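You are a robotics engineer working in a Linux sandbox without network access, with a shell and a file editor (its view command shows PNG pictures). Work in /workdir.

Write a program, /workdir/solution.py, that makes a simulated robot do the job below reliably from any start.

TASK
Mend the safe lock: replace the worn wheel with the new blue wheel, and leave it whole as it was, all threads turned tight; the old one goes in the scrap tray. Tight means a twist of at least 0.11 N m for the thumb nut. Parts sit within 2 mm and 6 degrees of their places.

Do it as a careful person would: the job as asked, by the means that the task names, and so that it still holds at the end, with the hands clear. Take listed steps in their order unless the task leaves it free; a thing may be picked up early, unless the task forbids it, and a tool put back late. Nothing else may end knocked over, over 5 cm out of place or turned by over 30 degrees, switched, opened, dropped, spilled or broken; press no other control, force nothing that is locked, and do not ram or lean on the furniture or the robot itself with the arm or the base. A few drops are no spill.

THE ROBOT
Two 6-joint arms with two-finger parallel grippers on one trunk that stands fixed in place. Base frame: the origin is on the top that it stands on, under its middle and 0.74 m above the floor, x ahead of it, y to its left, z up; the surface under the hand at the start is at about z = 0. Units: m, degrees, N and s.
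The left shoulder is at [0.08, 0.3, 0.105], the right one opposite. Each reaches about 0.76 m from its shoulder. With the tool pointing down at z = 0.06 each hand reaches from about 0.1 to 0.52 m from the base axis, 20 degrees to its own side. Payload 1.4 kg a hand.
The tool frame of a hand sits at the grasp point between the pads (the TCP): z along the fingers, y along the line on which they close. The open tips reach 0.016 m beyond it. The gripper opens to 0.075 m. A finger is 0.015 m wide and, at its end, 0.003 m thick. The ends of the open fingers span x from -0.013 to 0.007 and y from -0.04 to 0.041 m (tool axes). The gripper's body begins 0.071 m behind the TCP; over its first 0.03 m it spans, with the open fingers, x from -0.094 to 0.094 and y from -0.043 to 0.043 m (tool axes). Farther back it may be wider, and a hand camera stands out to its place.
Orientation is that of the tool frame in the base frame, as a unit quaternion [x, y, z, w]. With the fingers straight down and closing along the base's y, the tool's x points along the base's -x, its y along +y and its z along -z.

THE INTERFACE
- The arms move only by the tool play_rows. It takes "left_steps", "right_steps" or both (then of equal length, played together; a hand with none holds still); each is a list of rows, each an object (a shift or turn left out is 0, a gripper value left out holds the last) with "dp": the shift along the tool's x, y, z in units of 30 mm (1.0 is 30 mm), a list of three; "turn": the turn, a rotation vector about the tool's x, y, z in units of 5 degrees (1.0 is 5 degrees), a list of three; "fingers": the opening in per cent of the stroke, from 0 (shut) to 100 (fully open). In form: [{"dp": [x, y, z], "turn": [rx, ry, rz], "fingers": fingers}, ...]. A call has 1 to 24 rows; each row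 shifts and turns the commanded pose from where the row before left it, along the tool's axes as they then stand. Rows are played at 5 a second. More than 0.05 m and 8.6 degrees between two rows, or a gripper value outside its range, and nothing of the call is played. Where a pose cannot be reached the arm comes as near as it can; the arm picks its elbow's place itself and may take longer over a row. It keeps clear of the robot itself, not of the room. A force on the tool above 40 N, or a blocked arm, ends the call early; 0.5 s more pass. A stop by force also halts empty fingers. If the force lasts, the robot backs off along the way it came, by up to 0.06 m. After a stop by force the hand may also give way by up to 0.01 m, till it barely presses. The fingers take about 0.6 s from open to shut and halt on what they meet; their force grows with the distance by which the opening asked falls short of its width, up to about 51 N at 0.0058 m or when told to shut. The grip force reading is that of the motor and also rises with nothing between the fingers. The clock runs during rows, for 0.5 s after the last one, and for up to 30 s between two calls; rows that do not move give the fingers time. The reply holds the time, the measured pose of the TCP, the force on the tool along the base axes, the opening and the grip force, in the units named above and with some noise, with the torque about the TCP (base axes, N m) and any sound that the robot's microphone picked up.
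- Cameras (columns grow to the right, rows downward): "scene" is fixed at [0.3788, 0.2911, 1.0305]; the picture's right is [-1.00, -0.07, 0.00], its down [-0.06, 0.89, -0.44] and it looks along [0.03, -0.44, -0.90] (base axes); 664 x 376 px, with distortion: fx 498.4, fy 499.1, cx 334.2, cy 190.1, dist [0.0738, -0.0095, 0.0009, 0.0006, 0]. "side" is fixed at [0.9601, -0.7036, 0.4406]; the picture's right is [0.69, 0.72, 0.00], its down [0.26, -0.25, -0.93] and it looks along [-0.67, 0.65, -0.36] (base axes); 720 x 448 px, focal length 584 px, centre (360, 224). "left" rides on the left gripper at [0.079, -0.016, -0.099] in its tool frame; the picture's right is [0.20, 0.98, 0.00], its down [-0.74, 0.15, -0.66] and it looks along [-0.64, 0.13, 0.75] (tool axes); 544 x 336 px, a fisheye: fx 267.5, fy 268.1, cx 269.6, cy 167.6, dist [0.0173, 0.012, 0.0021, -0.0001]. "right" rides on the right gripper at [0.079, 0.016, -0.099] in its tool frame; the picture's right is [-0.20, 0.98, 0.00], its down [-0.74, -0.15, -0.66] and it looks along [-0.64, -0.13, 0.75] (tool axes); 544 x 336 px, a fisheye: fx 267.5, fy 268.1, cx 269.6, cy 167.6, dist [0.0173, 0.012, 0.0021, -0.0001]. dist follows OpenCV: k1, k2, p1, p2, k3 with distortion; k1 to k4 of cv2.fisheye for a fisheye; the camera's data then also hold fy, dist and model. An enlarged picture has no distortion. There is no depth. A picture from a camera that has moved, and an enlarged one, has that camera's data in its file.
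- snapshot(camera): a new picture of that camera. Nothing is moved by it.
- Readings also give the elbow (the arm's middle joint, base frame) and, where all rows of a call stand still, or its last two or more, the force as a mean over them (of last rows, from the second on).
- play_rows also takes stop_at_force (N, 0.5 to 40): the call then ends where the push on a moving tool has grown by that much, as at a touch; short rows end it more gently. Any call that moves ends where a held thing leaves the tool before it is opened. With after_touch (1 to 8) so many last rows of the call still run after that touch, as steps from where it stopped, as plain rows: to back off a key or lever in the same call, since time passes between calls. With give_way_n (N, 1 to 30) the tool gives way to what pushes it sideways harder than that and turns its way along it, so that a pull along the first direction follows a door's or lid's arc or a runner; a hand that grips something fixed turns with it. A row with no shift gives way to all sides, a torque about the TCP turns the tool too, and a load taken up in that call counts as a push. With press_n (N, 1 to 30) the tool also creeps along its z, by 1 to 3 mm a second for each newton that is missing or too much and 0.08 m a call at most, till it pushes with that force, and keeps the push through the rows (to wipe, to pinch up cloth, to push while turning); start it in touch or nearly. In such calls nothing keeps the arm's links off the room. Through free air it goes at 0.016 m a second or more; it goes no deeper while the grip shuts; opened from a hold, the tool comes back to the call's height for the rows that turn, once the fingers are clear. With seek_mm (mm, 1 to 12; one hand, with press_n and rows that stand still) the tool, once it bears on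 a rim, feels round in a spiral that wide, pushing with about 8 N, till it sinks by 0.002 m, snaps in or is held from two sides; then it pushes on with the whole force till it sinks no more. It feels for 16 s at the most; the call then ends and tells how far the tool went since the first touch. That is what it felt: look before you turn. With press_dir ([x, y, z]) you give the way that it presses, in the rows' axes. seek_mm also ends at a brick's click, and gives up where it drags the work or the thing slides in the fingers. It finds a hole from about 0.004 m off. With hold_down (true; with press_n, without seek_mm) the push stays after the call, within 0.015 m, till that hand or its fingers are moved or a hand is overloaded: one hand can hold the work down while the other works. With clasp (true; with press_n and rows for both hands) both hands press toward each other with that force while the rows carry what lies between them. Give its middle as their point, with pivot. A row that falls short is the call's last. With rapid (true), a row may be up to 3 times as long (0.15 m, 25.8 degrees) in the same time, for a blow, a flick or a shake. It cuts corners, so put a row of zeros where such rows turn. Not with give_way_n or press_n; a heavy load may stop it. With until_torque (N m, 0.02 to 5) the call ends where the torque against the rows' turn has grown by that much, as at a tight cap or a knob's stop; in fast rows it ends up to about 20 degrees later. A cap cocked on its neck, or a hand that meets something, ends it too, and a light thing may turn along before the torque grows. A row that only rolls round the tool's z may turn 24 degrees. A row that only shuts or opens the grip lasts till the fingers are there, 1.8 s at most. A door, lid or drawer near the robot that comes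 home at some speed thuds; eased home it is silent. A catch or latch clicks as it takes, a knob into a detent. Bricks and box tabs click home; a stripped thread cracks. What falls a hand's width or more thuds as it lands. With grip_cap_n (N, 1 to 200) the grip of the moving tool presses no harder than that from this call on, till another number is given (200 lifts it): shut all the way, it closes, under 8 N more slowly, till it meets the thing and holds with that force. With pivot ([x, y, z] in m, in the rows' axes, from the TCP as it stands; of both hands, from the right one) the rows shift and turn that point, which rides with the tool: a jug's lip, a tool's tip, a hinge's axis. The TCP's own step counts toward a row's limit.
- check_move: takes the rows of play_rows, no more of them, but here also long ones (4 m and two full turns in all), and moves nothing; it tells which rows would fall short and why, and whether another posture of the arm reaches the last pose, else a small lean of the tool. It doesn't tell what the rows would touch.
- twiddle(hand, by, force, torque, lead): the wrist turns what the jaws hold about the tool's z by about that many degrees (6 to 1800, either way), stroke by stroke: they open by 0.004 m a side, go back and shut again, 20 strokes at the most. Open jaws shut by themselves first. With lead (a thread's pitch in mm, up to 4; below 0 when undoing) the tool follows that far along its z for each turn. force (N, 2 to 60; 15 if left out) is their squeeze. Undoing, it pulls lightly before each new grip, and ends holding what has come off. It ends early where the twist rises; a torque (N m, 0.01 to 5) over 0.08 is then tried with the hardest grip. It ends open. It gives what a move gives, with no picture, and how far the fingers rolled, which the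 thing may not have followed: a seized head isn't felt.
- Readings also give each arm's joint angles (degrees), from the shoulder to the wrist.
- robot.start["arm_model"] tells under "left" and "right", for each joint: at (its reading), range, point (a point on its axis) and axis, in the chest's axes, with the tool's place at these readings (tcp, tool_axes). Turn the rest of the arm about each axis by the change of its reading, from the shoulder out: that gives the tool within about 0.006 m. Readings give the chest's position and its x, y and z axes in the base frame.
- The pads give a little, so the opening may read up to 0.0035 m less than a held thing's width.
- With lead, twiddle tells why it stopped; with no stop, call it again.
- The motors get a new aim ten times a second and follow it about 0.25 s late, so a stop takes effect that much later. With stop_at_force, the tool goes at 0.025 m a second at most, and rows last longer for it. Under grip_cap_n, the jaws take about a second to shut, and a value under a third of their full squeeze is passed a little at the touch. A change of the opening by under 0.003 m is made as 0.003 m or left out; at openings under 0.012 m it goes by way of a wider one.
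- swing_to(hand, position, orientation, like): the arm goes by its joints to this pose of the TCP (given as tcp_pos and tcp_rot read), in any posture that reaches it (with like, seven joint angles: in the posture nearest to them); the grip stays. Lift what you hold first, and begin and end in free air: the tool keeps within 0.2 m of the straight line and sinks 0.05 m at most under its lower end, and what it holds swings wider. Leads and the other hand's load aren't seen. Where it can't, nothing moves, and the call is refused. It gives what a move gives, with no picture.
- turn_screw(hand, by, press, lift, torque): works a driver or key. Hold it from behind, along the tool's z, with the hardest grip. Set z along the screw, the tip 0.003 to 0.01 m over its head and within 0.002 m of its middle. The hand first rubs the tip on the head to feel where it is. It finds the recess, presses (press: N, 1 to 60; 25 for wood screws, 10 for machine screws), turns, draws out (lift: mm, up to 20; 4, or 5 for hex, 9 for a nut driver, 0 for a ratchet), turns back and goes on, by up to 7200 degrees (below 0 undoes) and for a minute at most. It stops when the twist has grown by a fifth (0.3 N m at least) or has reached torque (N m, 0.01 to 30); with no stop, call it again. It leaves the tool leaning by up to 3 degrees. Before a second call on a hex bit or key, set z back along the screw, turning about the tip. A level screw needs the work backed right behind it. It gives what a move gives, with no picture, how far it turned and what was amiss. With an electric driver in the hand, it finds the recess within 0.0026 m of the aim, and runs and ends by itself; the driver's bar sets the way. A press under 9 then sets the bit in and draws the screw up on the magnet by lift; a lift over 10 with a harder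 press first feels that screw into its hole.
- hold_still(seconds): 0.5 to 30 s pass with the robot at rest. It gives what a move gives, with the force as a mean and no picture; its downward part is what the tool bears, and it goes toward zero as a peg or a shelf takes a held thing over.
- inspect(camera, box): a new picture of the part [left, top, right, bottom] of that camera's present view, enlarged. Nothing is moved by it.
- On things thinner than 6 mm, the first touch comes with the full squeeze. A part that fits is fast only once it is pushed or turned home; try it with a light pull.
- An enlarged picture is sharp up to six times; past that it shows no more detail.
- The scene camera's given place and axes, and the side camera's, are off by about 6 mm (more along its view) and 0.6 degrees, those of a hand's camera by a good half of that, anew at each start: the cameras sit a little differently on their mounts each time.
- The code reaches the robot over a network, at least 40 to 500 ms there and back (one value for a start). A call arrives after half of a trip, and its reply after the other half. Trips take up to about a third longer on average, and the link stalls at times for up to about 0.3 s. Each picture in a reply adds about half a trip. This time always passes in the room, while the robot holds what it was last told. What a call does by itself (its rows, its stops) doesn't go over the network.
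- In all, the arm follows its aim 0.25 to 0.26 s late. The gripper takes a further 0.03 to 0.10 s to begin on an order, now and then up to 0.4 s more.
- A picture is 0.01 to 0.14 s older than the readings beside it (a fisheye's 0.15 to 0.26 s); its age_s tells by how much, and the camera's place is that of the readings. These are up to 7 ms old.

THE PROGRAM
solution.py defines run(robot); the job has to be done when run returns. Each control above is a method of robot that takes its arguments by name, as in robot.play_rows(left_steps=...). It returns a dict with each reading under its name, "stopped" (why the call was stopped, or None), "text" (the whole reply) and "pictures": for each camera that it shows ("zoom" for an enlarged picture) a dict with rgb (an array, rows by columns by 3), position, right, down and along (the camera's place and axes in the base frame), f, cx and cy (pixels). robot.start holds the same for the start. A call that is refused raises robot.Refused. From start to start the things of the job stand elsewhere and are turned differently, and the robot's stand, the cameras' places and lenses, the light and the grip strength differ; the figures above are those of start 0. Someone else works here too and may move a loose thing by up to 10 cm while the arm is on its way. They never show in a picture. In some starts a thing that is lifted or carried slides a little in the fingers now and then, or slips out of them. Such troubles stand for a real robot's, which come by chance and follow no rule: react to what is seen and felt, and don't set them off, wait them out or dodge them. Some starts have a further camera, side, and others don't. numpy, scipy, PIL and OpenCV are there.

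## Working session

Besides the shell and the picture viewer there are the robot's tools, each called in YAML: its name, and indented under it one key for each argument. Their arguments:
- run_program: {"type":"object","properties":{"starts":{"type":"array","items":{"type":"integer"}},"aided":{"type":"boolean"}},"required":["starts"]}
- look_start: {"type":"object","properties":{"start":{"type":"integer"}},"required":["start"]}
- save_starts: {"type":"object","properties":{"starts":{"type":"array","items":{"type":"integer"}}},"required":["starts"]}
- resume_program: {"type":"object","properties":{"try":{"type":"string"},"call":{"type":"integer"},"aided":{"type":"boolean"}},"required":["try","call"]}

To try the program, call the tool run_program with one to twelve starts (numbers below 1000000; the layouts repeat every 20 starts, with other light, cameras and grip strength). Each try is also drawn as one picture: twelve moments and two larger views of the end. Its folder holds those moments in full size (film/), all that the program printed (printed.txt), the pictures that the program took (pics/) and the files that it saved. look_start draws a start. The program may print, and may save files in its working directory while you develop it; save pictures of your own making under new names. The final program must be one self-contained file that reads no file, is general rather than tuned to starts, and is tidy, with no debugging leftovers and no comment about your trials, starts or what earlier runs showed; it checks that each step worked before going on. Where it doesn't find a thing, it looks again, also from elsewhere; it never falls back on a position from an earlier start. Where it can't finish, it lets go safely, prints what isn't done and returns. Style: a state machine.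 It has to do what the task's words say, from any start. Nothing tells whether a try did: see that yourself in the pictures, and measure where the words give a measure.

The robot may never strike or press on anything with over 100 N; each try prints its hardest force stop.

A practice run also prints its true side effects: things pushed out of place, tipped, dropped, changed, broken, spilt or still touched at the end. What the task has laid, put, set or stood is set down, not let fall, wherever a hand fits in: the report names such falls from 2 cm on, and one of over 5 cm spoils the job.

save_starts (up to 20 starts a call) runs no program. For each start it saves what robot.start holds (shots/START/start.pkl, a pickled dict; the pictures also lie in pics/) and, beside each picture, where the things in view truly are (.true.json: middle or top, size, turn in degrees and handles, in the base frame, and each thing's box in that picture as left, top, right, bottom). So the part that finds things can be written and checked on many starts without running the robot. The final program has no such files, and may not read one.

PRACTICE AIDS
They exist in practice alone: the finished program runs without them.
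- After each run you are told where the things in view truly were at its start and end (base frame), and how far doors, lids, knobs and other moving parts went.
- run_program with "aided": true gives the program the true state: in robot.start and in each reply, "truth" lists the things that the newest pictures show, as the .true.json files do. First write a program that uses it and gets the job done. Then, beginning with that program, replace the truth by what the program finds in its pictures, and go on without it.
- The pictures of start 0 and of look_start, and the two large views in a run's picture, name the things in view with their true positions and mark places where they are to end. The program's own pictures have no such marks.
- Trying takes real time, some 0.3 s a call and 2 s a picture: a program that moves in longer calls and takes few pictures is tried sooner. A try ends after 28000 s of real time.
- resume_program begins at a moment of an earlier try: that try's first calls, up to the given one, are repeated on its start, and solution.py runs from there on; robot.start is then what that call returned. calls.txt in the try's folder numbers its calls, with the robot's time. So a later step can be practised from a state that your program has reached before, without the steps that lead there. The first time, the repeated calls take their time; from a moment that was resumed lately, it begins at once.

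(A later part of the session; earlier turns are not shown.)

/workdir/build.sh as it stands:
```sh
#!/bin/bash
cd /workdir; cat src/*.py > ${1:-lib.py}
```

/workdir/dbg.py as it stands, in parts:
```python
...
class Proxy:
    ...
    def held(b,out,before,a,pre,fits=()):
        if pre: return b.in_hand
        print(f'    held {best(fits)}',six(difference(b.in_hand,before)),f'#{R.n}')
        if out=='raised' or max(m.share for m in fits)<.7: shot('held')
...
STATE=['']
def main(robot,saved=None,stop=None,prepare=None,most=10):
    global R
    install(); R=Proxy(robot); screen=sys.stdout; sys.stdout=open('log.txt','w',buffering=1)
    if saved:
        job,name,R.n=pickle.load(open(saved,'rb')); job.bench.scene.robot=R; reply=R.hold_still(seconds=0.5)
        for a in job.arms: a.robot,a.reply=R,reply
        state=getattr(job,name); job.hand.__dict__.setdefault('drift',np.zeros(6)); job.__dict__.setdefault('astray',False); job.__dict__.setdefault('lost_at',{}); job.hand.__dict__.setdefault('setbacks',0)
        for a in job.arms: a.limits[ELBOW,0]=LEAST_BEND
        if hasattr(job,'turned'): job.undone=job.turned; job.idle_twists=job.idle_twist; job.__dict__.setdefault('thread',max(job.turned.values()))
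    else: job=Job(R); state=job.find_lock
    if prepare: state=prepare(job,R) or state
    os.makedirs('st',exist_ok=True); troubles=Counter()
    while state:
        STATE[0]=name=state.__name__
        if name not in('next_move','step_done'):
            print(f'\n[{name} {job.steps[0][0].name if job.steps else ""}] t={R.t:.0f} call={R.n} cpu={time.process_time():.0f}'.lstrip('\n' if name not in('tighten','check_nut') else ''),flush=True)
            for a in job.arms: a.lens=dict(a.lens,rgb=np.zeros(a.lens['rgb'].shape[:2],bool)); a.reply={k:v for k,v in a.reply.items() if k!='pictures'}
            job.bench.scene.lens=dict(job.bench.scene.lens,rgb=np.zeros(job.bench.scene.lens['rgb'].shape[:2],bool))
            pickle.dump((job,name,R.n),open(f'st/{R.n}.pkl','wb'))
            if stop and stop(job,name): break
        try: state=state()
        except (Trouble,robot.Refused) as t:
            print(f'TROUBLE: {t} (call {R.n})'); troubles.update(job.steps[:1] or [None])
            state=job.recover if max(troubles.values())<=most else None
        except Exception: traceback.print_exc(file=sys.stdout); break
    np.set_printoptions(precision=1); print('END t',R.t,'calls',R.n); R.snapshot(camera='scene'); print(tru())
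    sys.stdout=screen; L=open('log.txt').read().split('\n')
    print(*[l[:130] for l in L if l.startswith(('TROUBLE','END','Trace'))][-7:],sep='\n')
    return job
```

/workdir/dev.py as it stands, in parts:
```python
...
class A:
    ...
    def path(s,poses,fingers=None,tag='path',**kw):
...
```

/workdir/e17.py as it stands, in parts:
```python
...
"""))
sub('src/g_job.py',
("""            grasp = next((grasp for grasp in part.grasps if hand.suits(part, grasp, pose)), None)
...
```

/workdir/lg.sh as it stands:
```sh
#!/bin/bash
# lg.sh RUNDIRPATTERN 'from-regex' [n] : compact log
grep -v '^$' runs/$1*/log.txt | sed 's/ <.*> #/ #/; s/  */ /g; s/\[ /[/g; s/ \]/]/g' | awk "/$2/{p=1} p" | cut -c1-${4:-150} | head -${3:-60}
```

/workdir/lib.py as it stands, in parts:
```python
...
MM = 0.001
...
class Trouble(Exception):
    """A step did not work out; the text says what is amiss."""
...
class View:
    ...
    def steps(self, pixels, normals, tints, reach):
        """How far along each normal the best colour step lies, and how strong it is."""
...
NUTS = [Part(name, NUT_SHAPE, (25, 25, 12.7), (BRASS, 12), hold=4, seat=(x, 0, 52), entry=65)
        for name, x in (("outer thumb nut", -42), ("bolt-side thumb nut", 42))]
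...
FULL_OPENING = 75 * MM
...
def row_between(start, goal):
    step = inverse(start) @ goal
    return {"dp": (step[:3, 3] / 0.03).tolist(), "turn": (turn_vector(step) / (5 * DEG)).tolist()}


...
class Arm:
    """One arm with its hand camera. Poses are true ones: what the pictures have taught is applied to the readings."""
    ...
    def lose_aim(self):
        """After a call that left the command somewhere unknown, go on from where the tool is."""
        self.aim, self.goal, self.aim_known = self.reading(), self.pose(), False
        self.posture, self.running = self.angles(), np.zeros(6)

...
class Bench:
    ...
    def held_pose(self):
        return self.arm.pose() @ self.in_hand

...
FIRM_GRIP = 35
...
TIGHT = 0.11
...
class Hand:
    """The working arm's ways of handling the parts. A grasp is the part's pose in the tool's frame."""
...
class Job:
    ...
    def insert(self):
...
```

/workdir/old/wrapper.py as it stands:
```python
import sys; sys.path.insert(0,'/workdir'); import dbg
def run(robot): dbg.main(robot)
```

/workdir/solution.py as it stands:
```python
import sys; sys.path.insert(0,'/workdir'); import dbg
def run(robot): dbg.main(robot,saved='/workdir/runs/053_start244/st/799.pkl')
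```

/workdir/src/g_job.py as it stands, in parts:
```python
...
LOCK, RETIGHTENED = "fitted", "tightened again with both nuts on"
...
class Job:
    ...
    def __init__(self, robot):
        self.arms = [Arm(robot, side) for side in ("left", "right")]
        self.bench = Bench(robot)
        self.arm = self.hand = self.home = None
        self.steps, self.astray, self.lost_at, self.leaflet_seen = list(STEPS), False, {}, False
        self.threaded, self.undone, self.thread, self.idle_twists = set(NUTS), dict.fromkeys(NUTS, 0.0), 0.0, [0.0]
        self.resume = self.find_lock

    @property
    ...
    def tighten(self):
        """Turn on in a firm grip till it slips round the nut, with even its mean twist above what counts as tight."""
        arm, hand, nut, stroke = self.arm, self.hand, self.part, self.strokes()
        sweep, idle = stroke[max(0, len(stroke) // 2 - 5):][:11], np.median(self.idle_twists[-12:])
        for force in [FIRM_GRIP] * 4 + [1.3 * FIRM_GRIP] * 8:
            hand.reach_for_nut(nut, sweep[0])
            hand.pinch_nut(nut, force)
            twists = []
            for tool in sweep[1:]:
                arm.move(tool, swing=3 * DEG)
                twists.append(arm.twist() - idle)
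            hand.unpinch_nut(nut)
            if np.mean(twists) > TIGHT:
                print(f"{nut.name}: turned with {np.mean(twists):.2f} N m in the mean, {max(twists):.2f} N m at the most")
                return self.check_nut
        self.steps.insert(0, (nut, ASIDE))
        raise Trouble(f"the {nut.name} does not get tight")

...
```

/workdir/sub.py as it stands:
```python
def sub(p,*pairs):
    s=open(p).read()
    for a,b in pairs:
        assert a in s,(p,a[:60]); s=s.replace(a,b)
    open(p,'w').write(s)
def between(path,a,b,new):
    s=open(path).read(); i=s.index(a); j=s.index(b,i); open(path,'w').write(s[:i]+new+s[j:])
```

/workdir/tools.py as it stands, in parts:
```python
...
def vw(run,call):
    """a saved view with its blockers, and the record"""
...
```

```bash
cd /workdir; cp old/wrapper.py solution.py; for r in 050_start226 053_start246 053_start260 050_start240; do echo $r; grep -A1 -h "^\[run_down\|^    lock.*#" runs/$r/log.txt | grep "^-\?0\.[0-9]* " | tail -2 | cut -c1-100; grep -h "YAW\|turned with" runs/$r/log.txt | sed 's/thumb nut: turned with//; s/N m in the mean.*//' | paste - - | cut -c1-130; done
```

```text
050_start226
0.08 0.03 0.09 0.06 0.03 0.00 0.05 0.02 0.06 0.06 0.04 0.06 TROUBLE: the arm ended 16 mm from its ai
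0.09 0.06 0.04 0.05 0.06 0.04 -0.01 0.03 0.02 0.04 0.07 0.04 0.05 
0.2,0.14,0.2,0.24,0.32,0.3,0.23,0.04,0.24,0.27,YAW [103.0]	outer  0.16 
0.21,0.3,0.29,0.16,0.11,0.22,0.3,0.25,0.09,0.19,YAW [103.0, 55.0]	bolt-side  0.17 
0.2,0.1,0.07,0.06,0.07,0.18,0.16,0.27,0.27,0.27,YAW [49.0, 55.0]	outer  0.12 
0.07,0.14,0.31,0.31,0.26,0.15,0.26,0.34,0.23,0.1,YAW [49.0, 48.0]	bolt-side  0.18 
053_start246
0.02 0.10 0.04 0.05 0.04 0.05 0.06 0.06 0.04 0.03 0.04 0.10 0.09 
0.05 0.06 0.05 0.02 0.04 0.03 0.03 0.04 0.07 0.04 0.08 0.04 0.10 
0.23,0.16,0.12,0.23,0.27,0.25,0.11,0.19,0.32,0.19,YAW [109.0]	outer  0.16 
0.21,0.28,0.25,0.14,0.17,0.42,0.25,0.19,0.12,0.24,YAW [109.0, 59.0]	bolt-side  0.19 
0.02,0.04,0.08,0.05,0.05,0.09,0.23,0.32,0.39,0.24,YAW [47.0, 59.0]	outer  0.11 
0.08,0.21,0.33,0.18,0.11,0.24,0.31,0.22,0.07,0.25,YAW [47.0, 58.0]	bolt-side  0.16 
053_start260
0.02 0.06 0.06 0.03 0.08 0.03 0.07 0.04 0.05 0.07 0.05 0.10 TROUBLE: the arm ended 17 mm from its ai
-0.02 -0.01 0.08 0.05 0.04 0.06 0.02 0.05 0.04 0.01 0.07 0.03 0.10 
0.19,0.34,0.37,0.24,0.11,0.2,0.3,0.28,0.07,0.2,YAW [110.0]	outer  0.17 
0.26,0.09,0.14,0.27,0.31,0.19,0.11,0.18,0.35,0.22,YAW [110.0, 58.0]	bolt-side  0.17 
0.02,0.07,0.02,0.03,0.11,0.2,0.14,0.15,0.25,0.3,YAW [55.0, 58.0]	0.08,0.32,0.33,0.21,0.1,0.22,0.33,0.21,0.13,0.28,YAW [51.0, 58.0]
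outer  0.18 	0.33,0.27,0.18,0.13,0.4,0.27,0.19,0.13,0.35,0.31,YAW [51.0, 54.0]
bolt-side  0.21 	
050_start240
0.06 0.06 0.04 0.06 0.04 0.05 0.03 0.07 0.06 0.01 0.05 0.03 0.07 
-0.01 0.05 0.05 0.06 0.05 0.05 0.05 0.07 0.04 0.01 0.06 0.06 0.11 
0.26,0.23,0.1,0.32,0.28,0.22,0.14,0.2,0.31,0.23,YAW [65.0]	outer  0.18 
0.2,0.26,0.19,0.13,0.26,0.34,0.3,0.16,0.17,0.31,YAW [65.0, 50.0]	bolt-side  0.18 
0.14,0.32,0.27,0.29,0.19,0.25,0.29,0.26,0.15,0.09,YAW [49.0, 50.0]	outer  0.18 
0.17,0.34,0.21,0.11,0.18,0.36,0.27,0.19,0.19,0.29,YAW [49.0, 49.0]	bolt-side  0.18 
```

```bash
cd /workdir; cat > t63.py <<'E'
import glob,re,numpy as np
rows=[]
for f in sorted(glob.glob('runs/04[48]*/log.txt')+glob.glob('runs/05[03]*/log.txt')):
    T=open(f).read(); idle=[float(x) for l in re.findall(r'^((?:-?0\.\d\d ){5,})$',T,re.M) for x in l.split()]
    idle=np.median(idle[-12:]) if idle else 0; prev=None
    for m in re.finditer(r'((?:-?[\d.]+,){8,})YAW (\[.*?\])',T):
        tw=np.array(m[1].strip(',').split(','),float)-idle; y=eval(m[2])
        if prev and len(prev)==len(y)==2: rows.append((max(abs((np.array(y)-prev+180)%360-180)),tw[:5].mean(),tw[5:].mean()))
        prev=y
rows=np.array(rows); np.set_printoptions(precision=2,suppress=True,linewidth=150)
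for lo,hi in((0,10),(10,25),(25,400)):
    r=rows[(rows[:,0]>=lo)&(rows[:,0]<hi)]; print(lo,hi,len(r)); 
    if len(r): print('  first',np.percentile(r[:,1],[0,5,25,50,100]),'second',np.percentile(r[:,2],[0,5,25,50,100]))
print(rows[rows[:,0]>25])
E
python3 t63.py
```

```text
0 10 38
  first [0.11 0.12 0.14 0.17 0.25] second [0.11 0.12 0.15 0.18 0.25]
10 25 28
  first [0.13 0.14 0.16 0.19 0.28] second [0.12 0.13 0.15 0.18 0.27]
25 400 5
  first [0.01 0.01 0.01 0.01 0.06] second [0.1  0.11 0.16 0.17 0.21]
[[56.    0.01  0.17]
 [53.    0.01  0.1 ]
 [54.    0.06  0.19]
 [62.    0.01  0.21]
 [55.    0.01  0.16]]
```

```bash
cd /workdir; cat > e18.py <<'E'
from sub import sub
sub('src/g_job.py',
('''        """Turn on in a firm grip till it slips round the nut, with even its mean twist above what counts as tight."""
''','''        """Turn on in a firm grip till it slips round the nut, with even its mean twist above what counts as tight.

        Drawing the hood down with one nut can slacken the other, so they take turns till the last had no slack.
        """
'''),
("""        for force in [FIRM_GRIP] * 4 + [1.3 * FIRM_GRIP] * 8:
""","""        for attempt, force in enumerate([FIRM_GRIP] * 4 + [1.3 * FIRM_GRIP] * 8):
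"""),
("""            if np.mean(twists) > TIGHT:
""","""            if np.mean(twists) > TIGHT and np.mean(twists[:len(twists) // 2]) > 0.75 * TIGHT:
                if attempt and len(self.steps) == 1 and self.further_turns:
                    self.steps.append((self.further_turns.pop(0), RETIGHTENED))
"""),
("""        self.resume = self.find_lock
""","""        self.further_turns = NUTS * 2
        self.resume = self.find_lock
"""))
sub('dbg.py',("job.__dict__.setdefault('astray',False);","job.__dict__.setdefault('astray',False); job.__dict__.setdefault('further_turns',NUTS*2);"))
E
python3 e18.py; ./build.sh; ./lg.sh 053_start246 'approach outer thumb nut' 16 190;  ./lg.sh 048_start208 'call=60[0-9]' 14 190
```

```text
[approach outer thumb nut] t=923 call=594 cpu=39
 see outer thu Arm True 0.90/123x8 [254.5 -82.8 -1.2] y-0.3 t0 d [2.5 -0.6 -3.6] #599
[pick outer thumb nut] t=929 call=599 cpu=40
 see outer thu Arm True 0.96/132x8 [252.3 -81. -0.4] y-0.3 t0 d [-2.2 1.7 0.8] #602
 grip 0.1 0.0 tips [252.6 -81.5 4.2] h 0 tilt 0 F [-0.5, -0.4, 1.0]
TROUBLE: the fingers missed the outer thumb nut (call 606)
[recover outer thumb nut] t=944 call=606 cpu=41
[approach outer thumb nut] t=949 call=609 cpu=41
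 see outer thu Arm False 0.00/0 [252.3 -81. -0.4] #611
[find_part outer thumb nut] t=950 call=611 cpu=42
 see outer thu Arm True 1.00/90x8 [179.7 -75.8 -3.7] y-0.3 t0 d [0. -0.1 -1.8] #614
TROUBLE: the outer thumb nut lay elsewhere than expected (call 614)
[recover outer thumb nut] t=951 call=614 cpu=48
[approach outer thumb nut] t=961 call=617 cpu=48
 see outer thu Arm True 0.90/123x8 [180.8 -74.5 -1.4] y-0.3 t0 d [1.1 1.3 2.3] #622
[pick outer thumb nut] t=965 call=622 cpu=49
[check_seat hood] t=871 call=601 cpu=49
 lock 0.90/341 [-0.5 -0.3 0.3 0.1 -0.4 0.] #603
 see hood Arm True 0.99/178 [293.1 81.5 7.7] y-90.2 t0 d [0.3 -0.1 -0.3] #604
hood: fitted
[approach outer thumb nut] t=873 call=604 cpu=49
 see outer thu Arm True 0.91/125x8 [211.4 142.6 -0.3] y-90.4 t0 d [3. -0.4 -0.4] #608
[pick outer thumb nut] t=877 call=608 cpu=51
 see outer thu Arm True 0.93/127x8 [211. 143.5 0.5] y-90.4 t0 d [-0.3 0.9 0.8] #612
 grip 0.0 tips [209.5 143.2 6.3] h -91 tilt 0 F [0.4, 0.8, -0.7]
TROUBLE: the fingers missed the outer thumb nut (call 617)
[recover outer thumb nut] t=892 call=617 cpu=52
[approach outer thumb nut] t=897 call=620 cpu=52
 see outer thu Arm False 0.00/0 [211. 143.5 0.5] #622
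[find_part outer thumb nut] t=898 call=622 cpu=52
```

```bash
cd /workdir; cat > exp70.py <<'E'
"""stress test: drops parts on purpose at random rows"""
import dbg,lib,numpy as np,os,zlib
from lib import *
def go(robot,p=0.4,cap=6,saved=None):
    rng=np.random.default_rng(zlib.crc32(os.path.basename(os.getcwd()).encode())); J=[]; trig=[None]; done=[0]
    play0=Arm.play; hold0=Hand.now_holding
    def now_holding(h,part,pose):
        hold0(h,part,pose); trig[0]=int(rng.integers(5,30)) if rng.random()<p and done[0]<cap else None
    def play(a,aims,opening=None,**o):
        b=J[0].bench
        if b.held and trig[0] is not None and opening is None and dbg.STATE[0] in('pick','loosen','lay_aside','insert','scrap'):
            if len(aims)>trig[0]:
                k=trig[0]; trig[0]=None; done[0]+=1; rows=[]
                for i,aim in enumerate(aims[:min(k+2,24)]):
                    rows.append(row_between(a.aim,aim)); a.aim=aim
                    if i>=min(k,22): rows[-1]['fingers']=min(100,(b.held.width+6*MM)/FULL_OPENING*100)
                a.reply=a.robot.play_rows(**{a.side+'_steps':rows}); z=b.held_pose()[:3,3]/MM
                a.reply=a.robot.hold_still(seconds=0.5)
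                if z[2]>60: a.reply=a.robot.play_rows(**{a.side+'_steps':[{'fingers':0}]})
                a.lose_aim(); print('DROP',b.held.name,dbg.STATE[0],z)
                raise Trouble('injected drop')
            trig[0]-=len(aims)
        return play0(a,aims,opening,**o)
    Arm.play,Hand.now_holding=play,now_holding
    import io,contextlib
    with contextlib.redirect_stdout(io.StringIO()): job=dbg.main(robot,saved=saved,prepare=lambda job,R:J.append(job),most=16)
    print('left',len(job.steps),'drops',done[0])
E
cat > solution.py <<'E'
import sys; sys.path.insert(0,'/workdir'); import exp70
def run(robot): exp70.go(robot)
E
cat > dr.py <<'E'
"""compact story of drops and troubles per run"""
import sys,glob,re,collections
for f in sorted(glob.glob(f'runs/{sys.argv[1]}*/log.txt')):
    T=open(f).read(); c=collections.Counter(re.sub(r'\d+','N',t)[:48] for t in re.findall(r'TROUBLE: (.*) \(call',T) if 'injected' not in t and 'elsewhere than exp' not in t and 'anew' not in t)
    print(f[5:-8],'OK' if 'is mended' in T else 'FAIL','drops',T.count('DROP '),'slips',T.count('held thing left'),'TB' if 'Traceback' in T else '',dict(c))
E
```

```text
(no output)
```

run_program:
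  starts: [266,256,280,242,245,247,248,249]
  aided: true

```text
start 266: the program ran to its end; ended at 2219 s after 1295 calls; force stops 0; side effects: none; picture: runs/055_start266/film.png
truly, at the start (base frame, m): blue wheel middle [0.1, -0.05, 0.016], turned 0.0 degrees; lock hood middle [0.32, 0.0, 0.03], turned 0.0 degrees; thumb nut middle [0.278, 0.0, 0.058], turned 0.0 degrees; thumb nut middle [0.362, 0.0, 0.058], turned 0.0 degrees; scrap top [0.62, -0.03, 0.004], turned 0.0 degrees; leaflet middle [0.434, 0.202, 0.133], turned 14.0 degrees; scrap tray middle [0.62, -0.03, 0.015], turned 0.0 degrees
truly, at the end (base frame, m): blue wheel middle [0.32, 0.0, 0.025], turned -1.0 degrees; lock hood middle [0.321, 0.0, 0.03], turned 0.0 degrees; thumb nut middle [0.278, 0.0, 0.058], turned 134.0 degrees; thumb nut middle [0.362, 0.0, 0.058], turned 51.0 degrees; worn wheel middle [0.605, -0.039, 0.008], turned 27.0 degrees; scrap top [0.62, -0.03, 0.004], turned 0.0 degrees; leaflet middle [0.434, 0.202, 0.133], turned 14.0 degrees
left 0 drops 5

start 256: the program ran to its end; ended at 1595 s after 1273 calls; force stops 0; side effects: none; picture: runs/055_start256/film.png
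truly, at the start (base frame, m): blue wheel middle [0.53, 0.389, 0.016], turned -135.0 degrees; lock hood middle [0.41, 0.198, 0.03], turned -135.0 degrees; thumb nut middle [0.44, 0.228, 0.058], turned -135.0 degrees; thumb nut middle [0.38, 0.168, 0.058], turned -135.0 degrees; scrap top [0.177, 0.007, 0.004], turned -135.0 degrees; relocker box middle [0.311, -0.41, 0.035], turned -135.0 degrees; leaflet middle [0.593, 0.109, 0.133], turned -143.0 degrees; scrap tray middle [0.177, 0.007, 0.015], turned -135.0 degrees
truly, at the end (base frame, m): blue wheel middle [0.41, 0.198, 0.025], turned -135.0 degrees; lock hood middle [0.41, 0.198, 0.03], turned -135.0 degrees; thumb nut middle [0.44, 0.228, 0.058], turned -76.0 degrees; thumb nut middle [0.38, 0.168, 0.058], turned -82.0 degrees; worn wheel middle [0.167, 0.026, 0.008], turned 112.0 degrees; scrap top [0.177, 0.007, 0.004], turned -135.0 degrees; relocker box middle [0.311, -0.41, 0.035], turned -135.0 degrees; scrap tray middle [0.177, 0.007, 0.015], turned -135.0 degrees; leaflet middle [0.593, 0.109, 0.133], turned -143.0 degrees
left 0 drops 6

start 280: the program ran to its end; ended at 2397 s after 1417 calls; force stops 0; side effects: none; picture: runs/055_start280/film.png
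truly, at the start (base frame, m): blue wheel middle [0.15, -0.1, 0.016], turned 0.0 degrees; lock hood middle [0.37, -0.05, 0.03], turned 0.0 degrees; thumb nut middle [0.328, -0.05, 0.058], turned 0.0 degrees; thumb nut middle [0.412, -0.05, 0.058], turned 0.0 degrees; scrap top [0.67, -0.08, 0.004], turned 0.0 degrees; leaflet middle [0.374, 0.134, 0.133], turned -8.0 degrees; scrap tray middle [0.67, -0.08, 0.015], turned 0.0 degrees
truly, at the end (base frame, m): blue wheel middle [0.37, -0.05, 0.025], turned -80.0 degrees; lock hood middle [0.369, -0.05, 0.03], turned -1.0 degrees; thumb nut middle [0.328, -0.05, 0.058], turned 23.0 degrees; thumb nut middle [0.412, -0.05, 0.058], turned 55.0 degrees; worn wheel middle [0.659, -0.087, 0.008], turned 21.0 degrees; scrap top [0.67, -0.08, 0.004], turned 0.0 degrees; leaflet middle [0.374, 0.134, 0.133], turned -8.0 degrees
left 0 drops 6

start 242: the program ran to its end; ended at 1864 s after 1204 calls; force stops 0; side effects: none; picture: runs/055_start242/film.png
truly, at the start (base frame, m): blue wheel middle [0.25, 0.301, 0.016], turned -95.0 degrees; lock hood middle [0.3, 0.08, 0.03], turned -90.0 degrees; thumb nut middle [0.3, 0.122, 0.058], turned -90.0 degrees; thumb nut middle [0.3, 0.038, 0.058], turned -90.0 degrees; scrap top [0.27, -0.22, 0.004], turned -90.0 degrees; scrap tray middle [0.27, -0.22, 0.015], turned -90.0 degrees; leaflet middle [0.515, 0.112, 0.133], turned -70.0 degrees; relocker box middle [0.66, -0.42, 0.035], turned -90.0 degrees; dial ring box middle [0.66, 0.56, 0.055], turned -89.0 degrees
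truly, at the end (base frame, m): blue wheel middle [0.3, 0.08, 0.025], turned -90.0 degrees; lock hood middle [0.3, 0.08, 0.03], turned -90.0 degrees; thumb nut middle [0.3, 0.122, 0.058], turned -45.0 degrees; thumb nut middle [0.3, 0.038, 0.058], turned -166.0 degrees; worn wheel middle [0.263, -0.205, 0.008], turned -67.0 degrees; scrap top [0.27, -0.22, 0.004], turned -90.0 degrees; scrap tray middle [0.27, -0.22, 0.015], turned -90.0 degrees; relocker box middle [0.66, -0.42, 0.035], turned -90.0 degrees; leaflet middle [0.515, 0.112, 0.133], turned -70.0 degrees
left 0 drops 6

start 245: the program ran to its end; ended at 8753 s after 3880 calls; force stops 0; side effects: none; picture: runs/055_start245/film.png
truly, at the start (base frame, m): blue wheel middle [0.25, 0.3, 0.016], turned -90.0 degrees; lock hood middle [0.3, 0.08, 0.03], turned -90.0 degrees; thumb nut middle [0.3, 0.122, 0.058], turned -90.0 degrees; thumb nut middle [0.3, 0.038, 0.058], turned -90.0 degrees; scrap top [0.27, -0.22, 0.004], turned -90.0 degrees; leaflet middle [0.497, 0.198, 0.133], turned -84.0 degrees; scrap tray middle [0.27, -0.22, 0.015], turned -90.0 degrees; relocker box middle [0.66, -0.42, 0.035], turned -90.0 degrees; dial ring box middle [0.66, 0.56, 0.055], turned -89.0 degrees
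truly, at the end (base frame, m): green wheel middle [0.299, 0.08, 0.014], turned -90.0 degrees; blue wheel middle [0.25, 0.3, 0.016], turned -90.0 degrees; lock hood middle [0.307, 0.078, 0.042], turned -88.0 degrees; thumb nut middle [0.215, 0.14, 0.007], turned -9.0 degrees; thumb nut middle [0.185, 0.079, 0.007], turned -11.0 degrees; scrap top [0.27, -0.22, 0.004], turned -90.0 degrees; leaflet middle [0.497, 0.198, 0.133], turned -84.0 degrees; scrap tray middle [0.27, -0.22, 0.015], turned -90.0 degrees; relocker box middle [0.66, -0.42, 0.035], turned -90.0 degrees
left 14 drops 2

start 247: the program ran to its end; ended at 381 s after 292 calls; force stops 0; side effects: none; picture: runs/055_start247/film.png
truly, at the start (base frame, m): blue wheel middle [0.25, 0.3, 0.016], turned -90.0 degrees; lock hood middle [0.3, 0.08, 0.03], turned -90.0 degrees; thumb nut middle [0.3, 0.122, 0.058], turned -90.0 degrees; thumb nut middle [0.3, 0.038, 0.058], turned -90.0 degrees; scrap top [0.27, -0.22, 0.004], turned -90.0 degrees; scrap tray middle [0.27, -0.22, 0.015], turned -90.0 degrees; leaflet middle [0.568, 0.126, 0.133], turned -74.0 degrees; relocker box middle [0.66, -0.42, 0.035], turned -90.0 degrees; dial ring box middle [0.66, 0.56, 0.055], turned -89.0 degrees
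truly, at the end (base frame, m): blue wheel middle [0.25, 0.3, 0.016], turned -90.0 degrees; lock hood middle [0.3, 0.08, 0.03], turned -90.0 degrees; thumb nut middle [0.137, -0.127, 0.013], turned 10.0 degrees; thumb nut middle [0.3, 0.038, 0.058], turned -90.0 degrees; scrap top [0.27, -0.22, 0.004], turned -90.0 degrees; scrap tray middle [0.27, -0.22, 0.015], turned -90.0 degrees; relocker box middle [0.66, -0.42, 0.035], turned -90.0 degrees
left 17 drops 2

start 248: the program ran to its end; ended at 7348 s after 3609 calls; force stops 0; side effects: none; picture: runs/055_start248/film.png
truly, at the start (base frame, m): blue wheel middle [0.25, 0.3, 0.016], turned -90.0 degrees; lock hood middle [0.3, 0.08, 0.03], turned -90.0 degrees; thumb nut middle [0.3, 0.122, 0.058], turned -90.0 degrees; thumb nut middle [0.3, 0.038, 0.058], turned -90.0 degrees; scrap top [0.27, -0.22, 0.004], turned -90.0 degrees; leaflet middle [0.532, 0.163, 0.133], turned -99.0 degrees; scrap tray middle [0.27, -0.22, 0.015], turned -90.0 degrees; relocker box middle [0.66, -0.42, 0.035], turned -90.0 degrees; dial ring box middle [0.66, 0.56, 0.055], turned -89.0 degrees
truly, at the end (base frame, m): green wheel middle [0.3, 0.08, 0.014], turned -90.0 degrees; blue wheel middle [0.25, 0.3, 0.016], turned -90.0 degrees; red wheel middle [0.3, 0.08, 0.036], turned -90.0 degrees; drive cam middle [0.3, 0.08, 0.044], turned -90.0 degrees; lock hood middle [0.15, 0.01, 0.029], turned -91.0 degrees; thumb nut middle [0.217, 0.144, 0.007], turned -15.0 degrees; thumb nut middle [0.176, 0.113, 0.007], turned -12.0 degrees; worn wheel middle [0.3, 0.08, 0.025], turned -90.0 degrees; scrap top [0.27, -0.22, 0.004], turned -90.0 degrees; scrap tray middle [0.27, -0.22, 0.015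], turned -90.0 degrees; leaflet middle [0.532, 0.163, 0.133], turned -99.0 degrees; relocker box middle [0.66, -0.42, 0.035], turned -90.0 degrees
left 14 drops 2

start 249: the program ran to its end; ended at 1618 s after 1123 calls; force stops 0; side effects: sl worn was dropped, not set down; picture: runs/055_start249/film.png
truly, at the start (base frame, m): blue wheel middle [0.25, 0.3, 0.016], turned -90.0 degrees; lock hood middle [0.3, 0.08, 0.03], turned -90.0 degrees; thumb nut middle [0.3, 0.122, 0.058], turned -90.0 degrees; thumb nut middle [0.3, 0.038, 0.058], turned -90.0 degrees; scrap top [0.27, -0.22, 0.004], turned -90.0 degrees; scrap tray middle [0.27, -0.22, 0.015], turned -90.0 degrees; relocker box middle [0.66, -0.42, 0.035], turned -90.0 degrees; leaflet middle [0.626, 0.044, 0.133], turned -93.0 degrees; dial ring box middle [0.66, 0.56, 0.055], turned -89.0 degrees
truly, at the end (base frame, m): blue wheel middle [0.3, 0.08, 0.025], turned -89.0 degrees; lock hood middle [0.3, 0.081, 0.03], turned -90.0 degrees; thumb nut middle [0.3, 0.122, 0.058], turned -31.0 degrees; thumb nut middle [0.3, 0.038, 0.058], turned -38.0 degrees; worn wheel middle [0.266, -0.205, 0.008], turned -59.0 degrees; scrap top [0.27, -0.22, 0.004], turned -90.0 degrees; scrap tray middle [0.27, -0.22, 0.015], turned -90.0 degrees; relocker box middle [0.66, -0.42, 0.035], turned -90.0 degrees; leaflet middle [0.626, 0.044, 0.133], turned -93.0 degrees
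left 0 drops 4
```

```bash
cd /workdir; python3 dr.py 055; for r in 245 247 248; do grep -h DROP runs/055_start$r/log.txt; done; rm -f v/m.png; python3 - <<'E'
import dbg,tools,cv2,numpy as np,os,re
ims=[]
for r in ('245','248','247'):
    T=open(f'runs/055_start{r}/log.txt').read(); c=int(re.findall(r'injected drop \(call (\d+)',T)[-1])
    cs=sorted(k for k in (int(f[:-4]) for f in os.listdir(f'runs/055_start{r}/vw')) if k>c)
    for k in cs:
        v,rec=tools.vw(f'055_start{r}',k)
        if rec['hand']: break
    print(r,k,[(t['name'],t['centre'],t.get('tilt'),t.get('yaw')) for t in rec['truth'] if t['name'] in(('lock hood',) if r!='247' else ('thumb nut',))])
    im=v.image.astype(np.uint8)[...,::-1]; ims.append(cv2.resize(im,(440,440)))
cv2.imwrite('v/m.png',np.hstack(ims))
E
```

```text
055_start242 OK drops 6 slips 0  {}
055_start245 FAIL drops 2 slips 0  {'the hood is nowhere to be seen': 16}
055_start247 FAIL drops 2 slips 0  {'the arm ended N mm from its aim: it could not fo': 16}
055_start248 FAIL drops 2 slips 0  {'the hood is nowhere to be seen': 16}
055_start249 OK drops 4 slips 1  {'the arm ended N mm from its aim: stopped in row ': 1, 'the blue wheel is turned otherwise than thought': 1, 'the blue wheel sits N.N mm and -N.N degrees off': 1}
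055_start256 OK drops 6 slips 0  {'the hood sticks on its way down': 1}
055_start266 OK drops 5 slips 5  {'the arm ended N mm from its aim: stopped in row ': 5}
055_start280 OK drops 6 slips 0  {}
DROP bolt-side thumb nut lay_aside [200.4  92.5  17.3]
DROP hood pick [307.4  87.3  80.2]
DROP outer thumb nut lay_aside [221.1 138.4  12.9]
DROP outer thumb nut pick [220.9 139.9  65.3]
DROP bolt-side thumb nut lay_aside [188.  70.  61.]
DROP hood lay_aside [163.3  -1.8  45.8]
245 343 [('lock hood', [0.307, 0.078, 0.042], 22, -88.0)]
248 337 [('lock hood', [0.15, 0.01, 0.029], 90, -91.0)]
247 180 [('thumb nut', [0.237, 0.113, 0.007], 180, -44.0), ('thumb nut', [0.3, 0.038, 0.058], 0, -90.0)]
```

View /workdir/v/m.png

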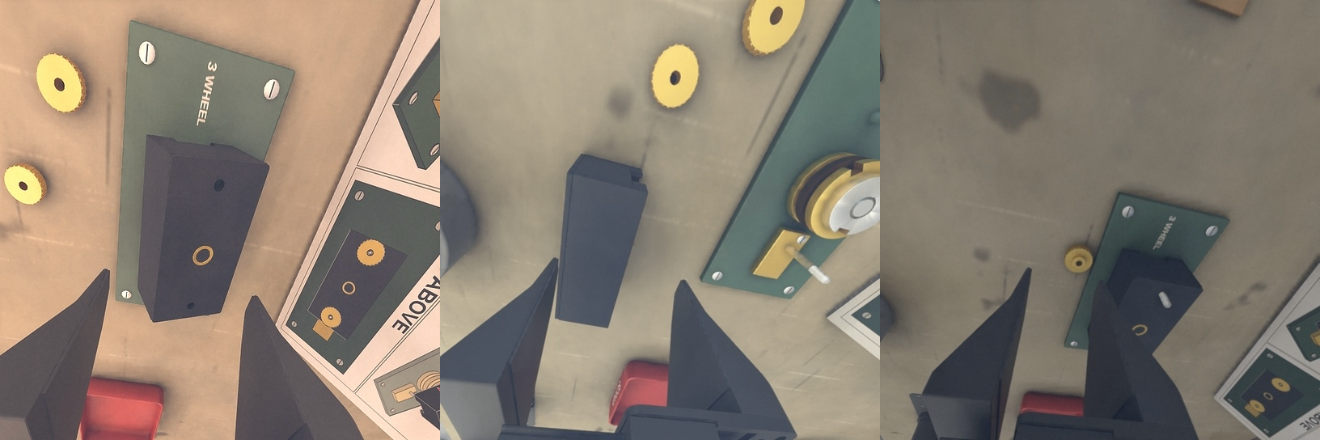

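```bash
cd /workdir; wc -l src/*.py; ls old; cat build.sh
```

```text
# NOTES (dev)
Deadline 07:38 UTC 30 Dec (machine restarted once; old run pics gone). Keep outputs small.
   99 src/a_geometry.py
  326 src/b_vision.py
  118 src/c_models.py
  316 src/d_arm.py
  237 src/e_bench.py
  302 src/f_hands.py
  405 src/g_job.py
 1803 total
lib_047.py
solution_047.py
src_047
src_048
src_ctx2
src_ctx3
src_ctx4
src_ctx5
src_ctx6
wrapper.py
#!/bin/bash
cd /workdir; cat src/*.py > ${1:-lib.py}
```

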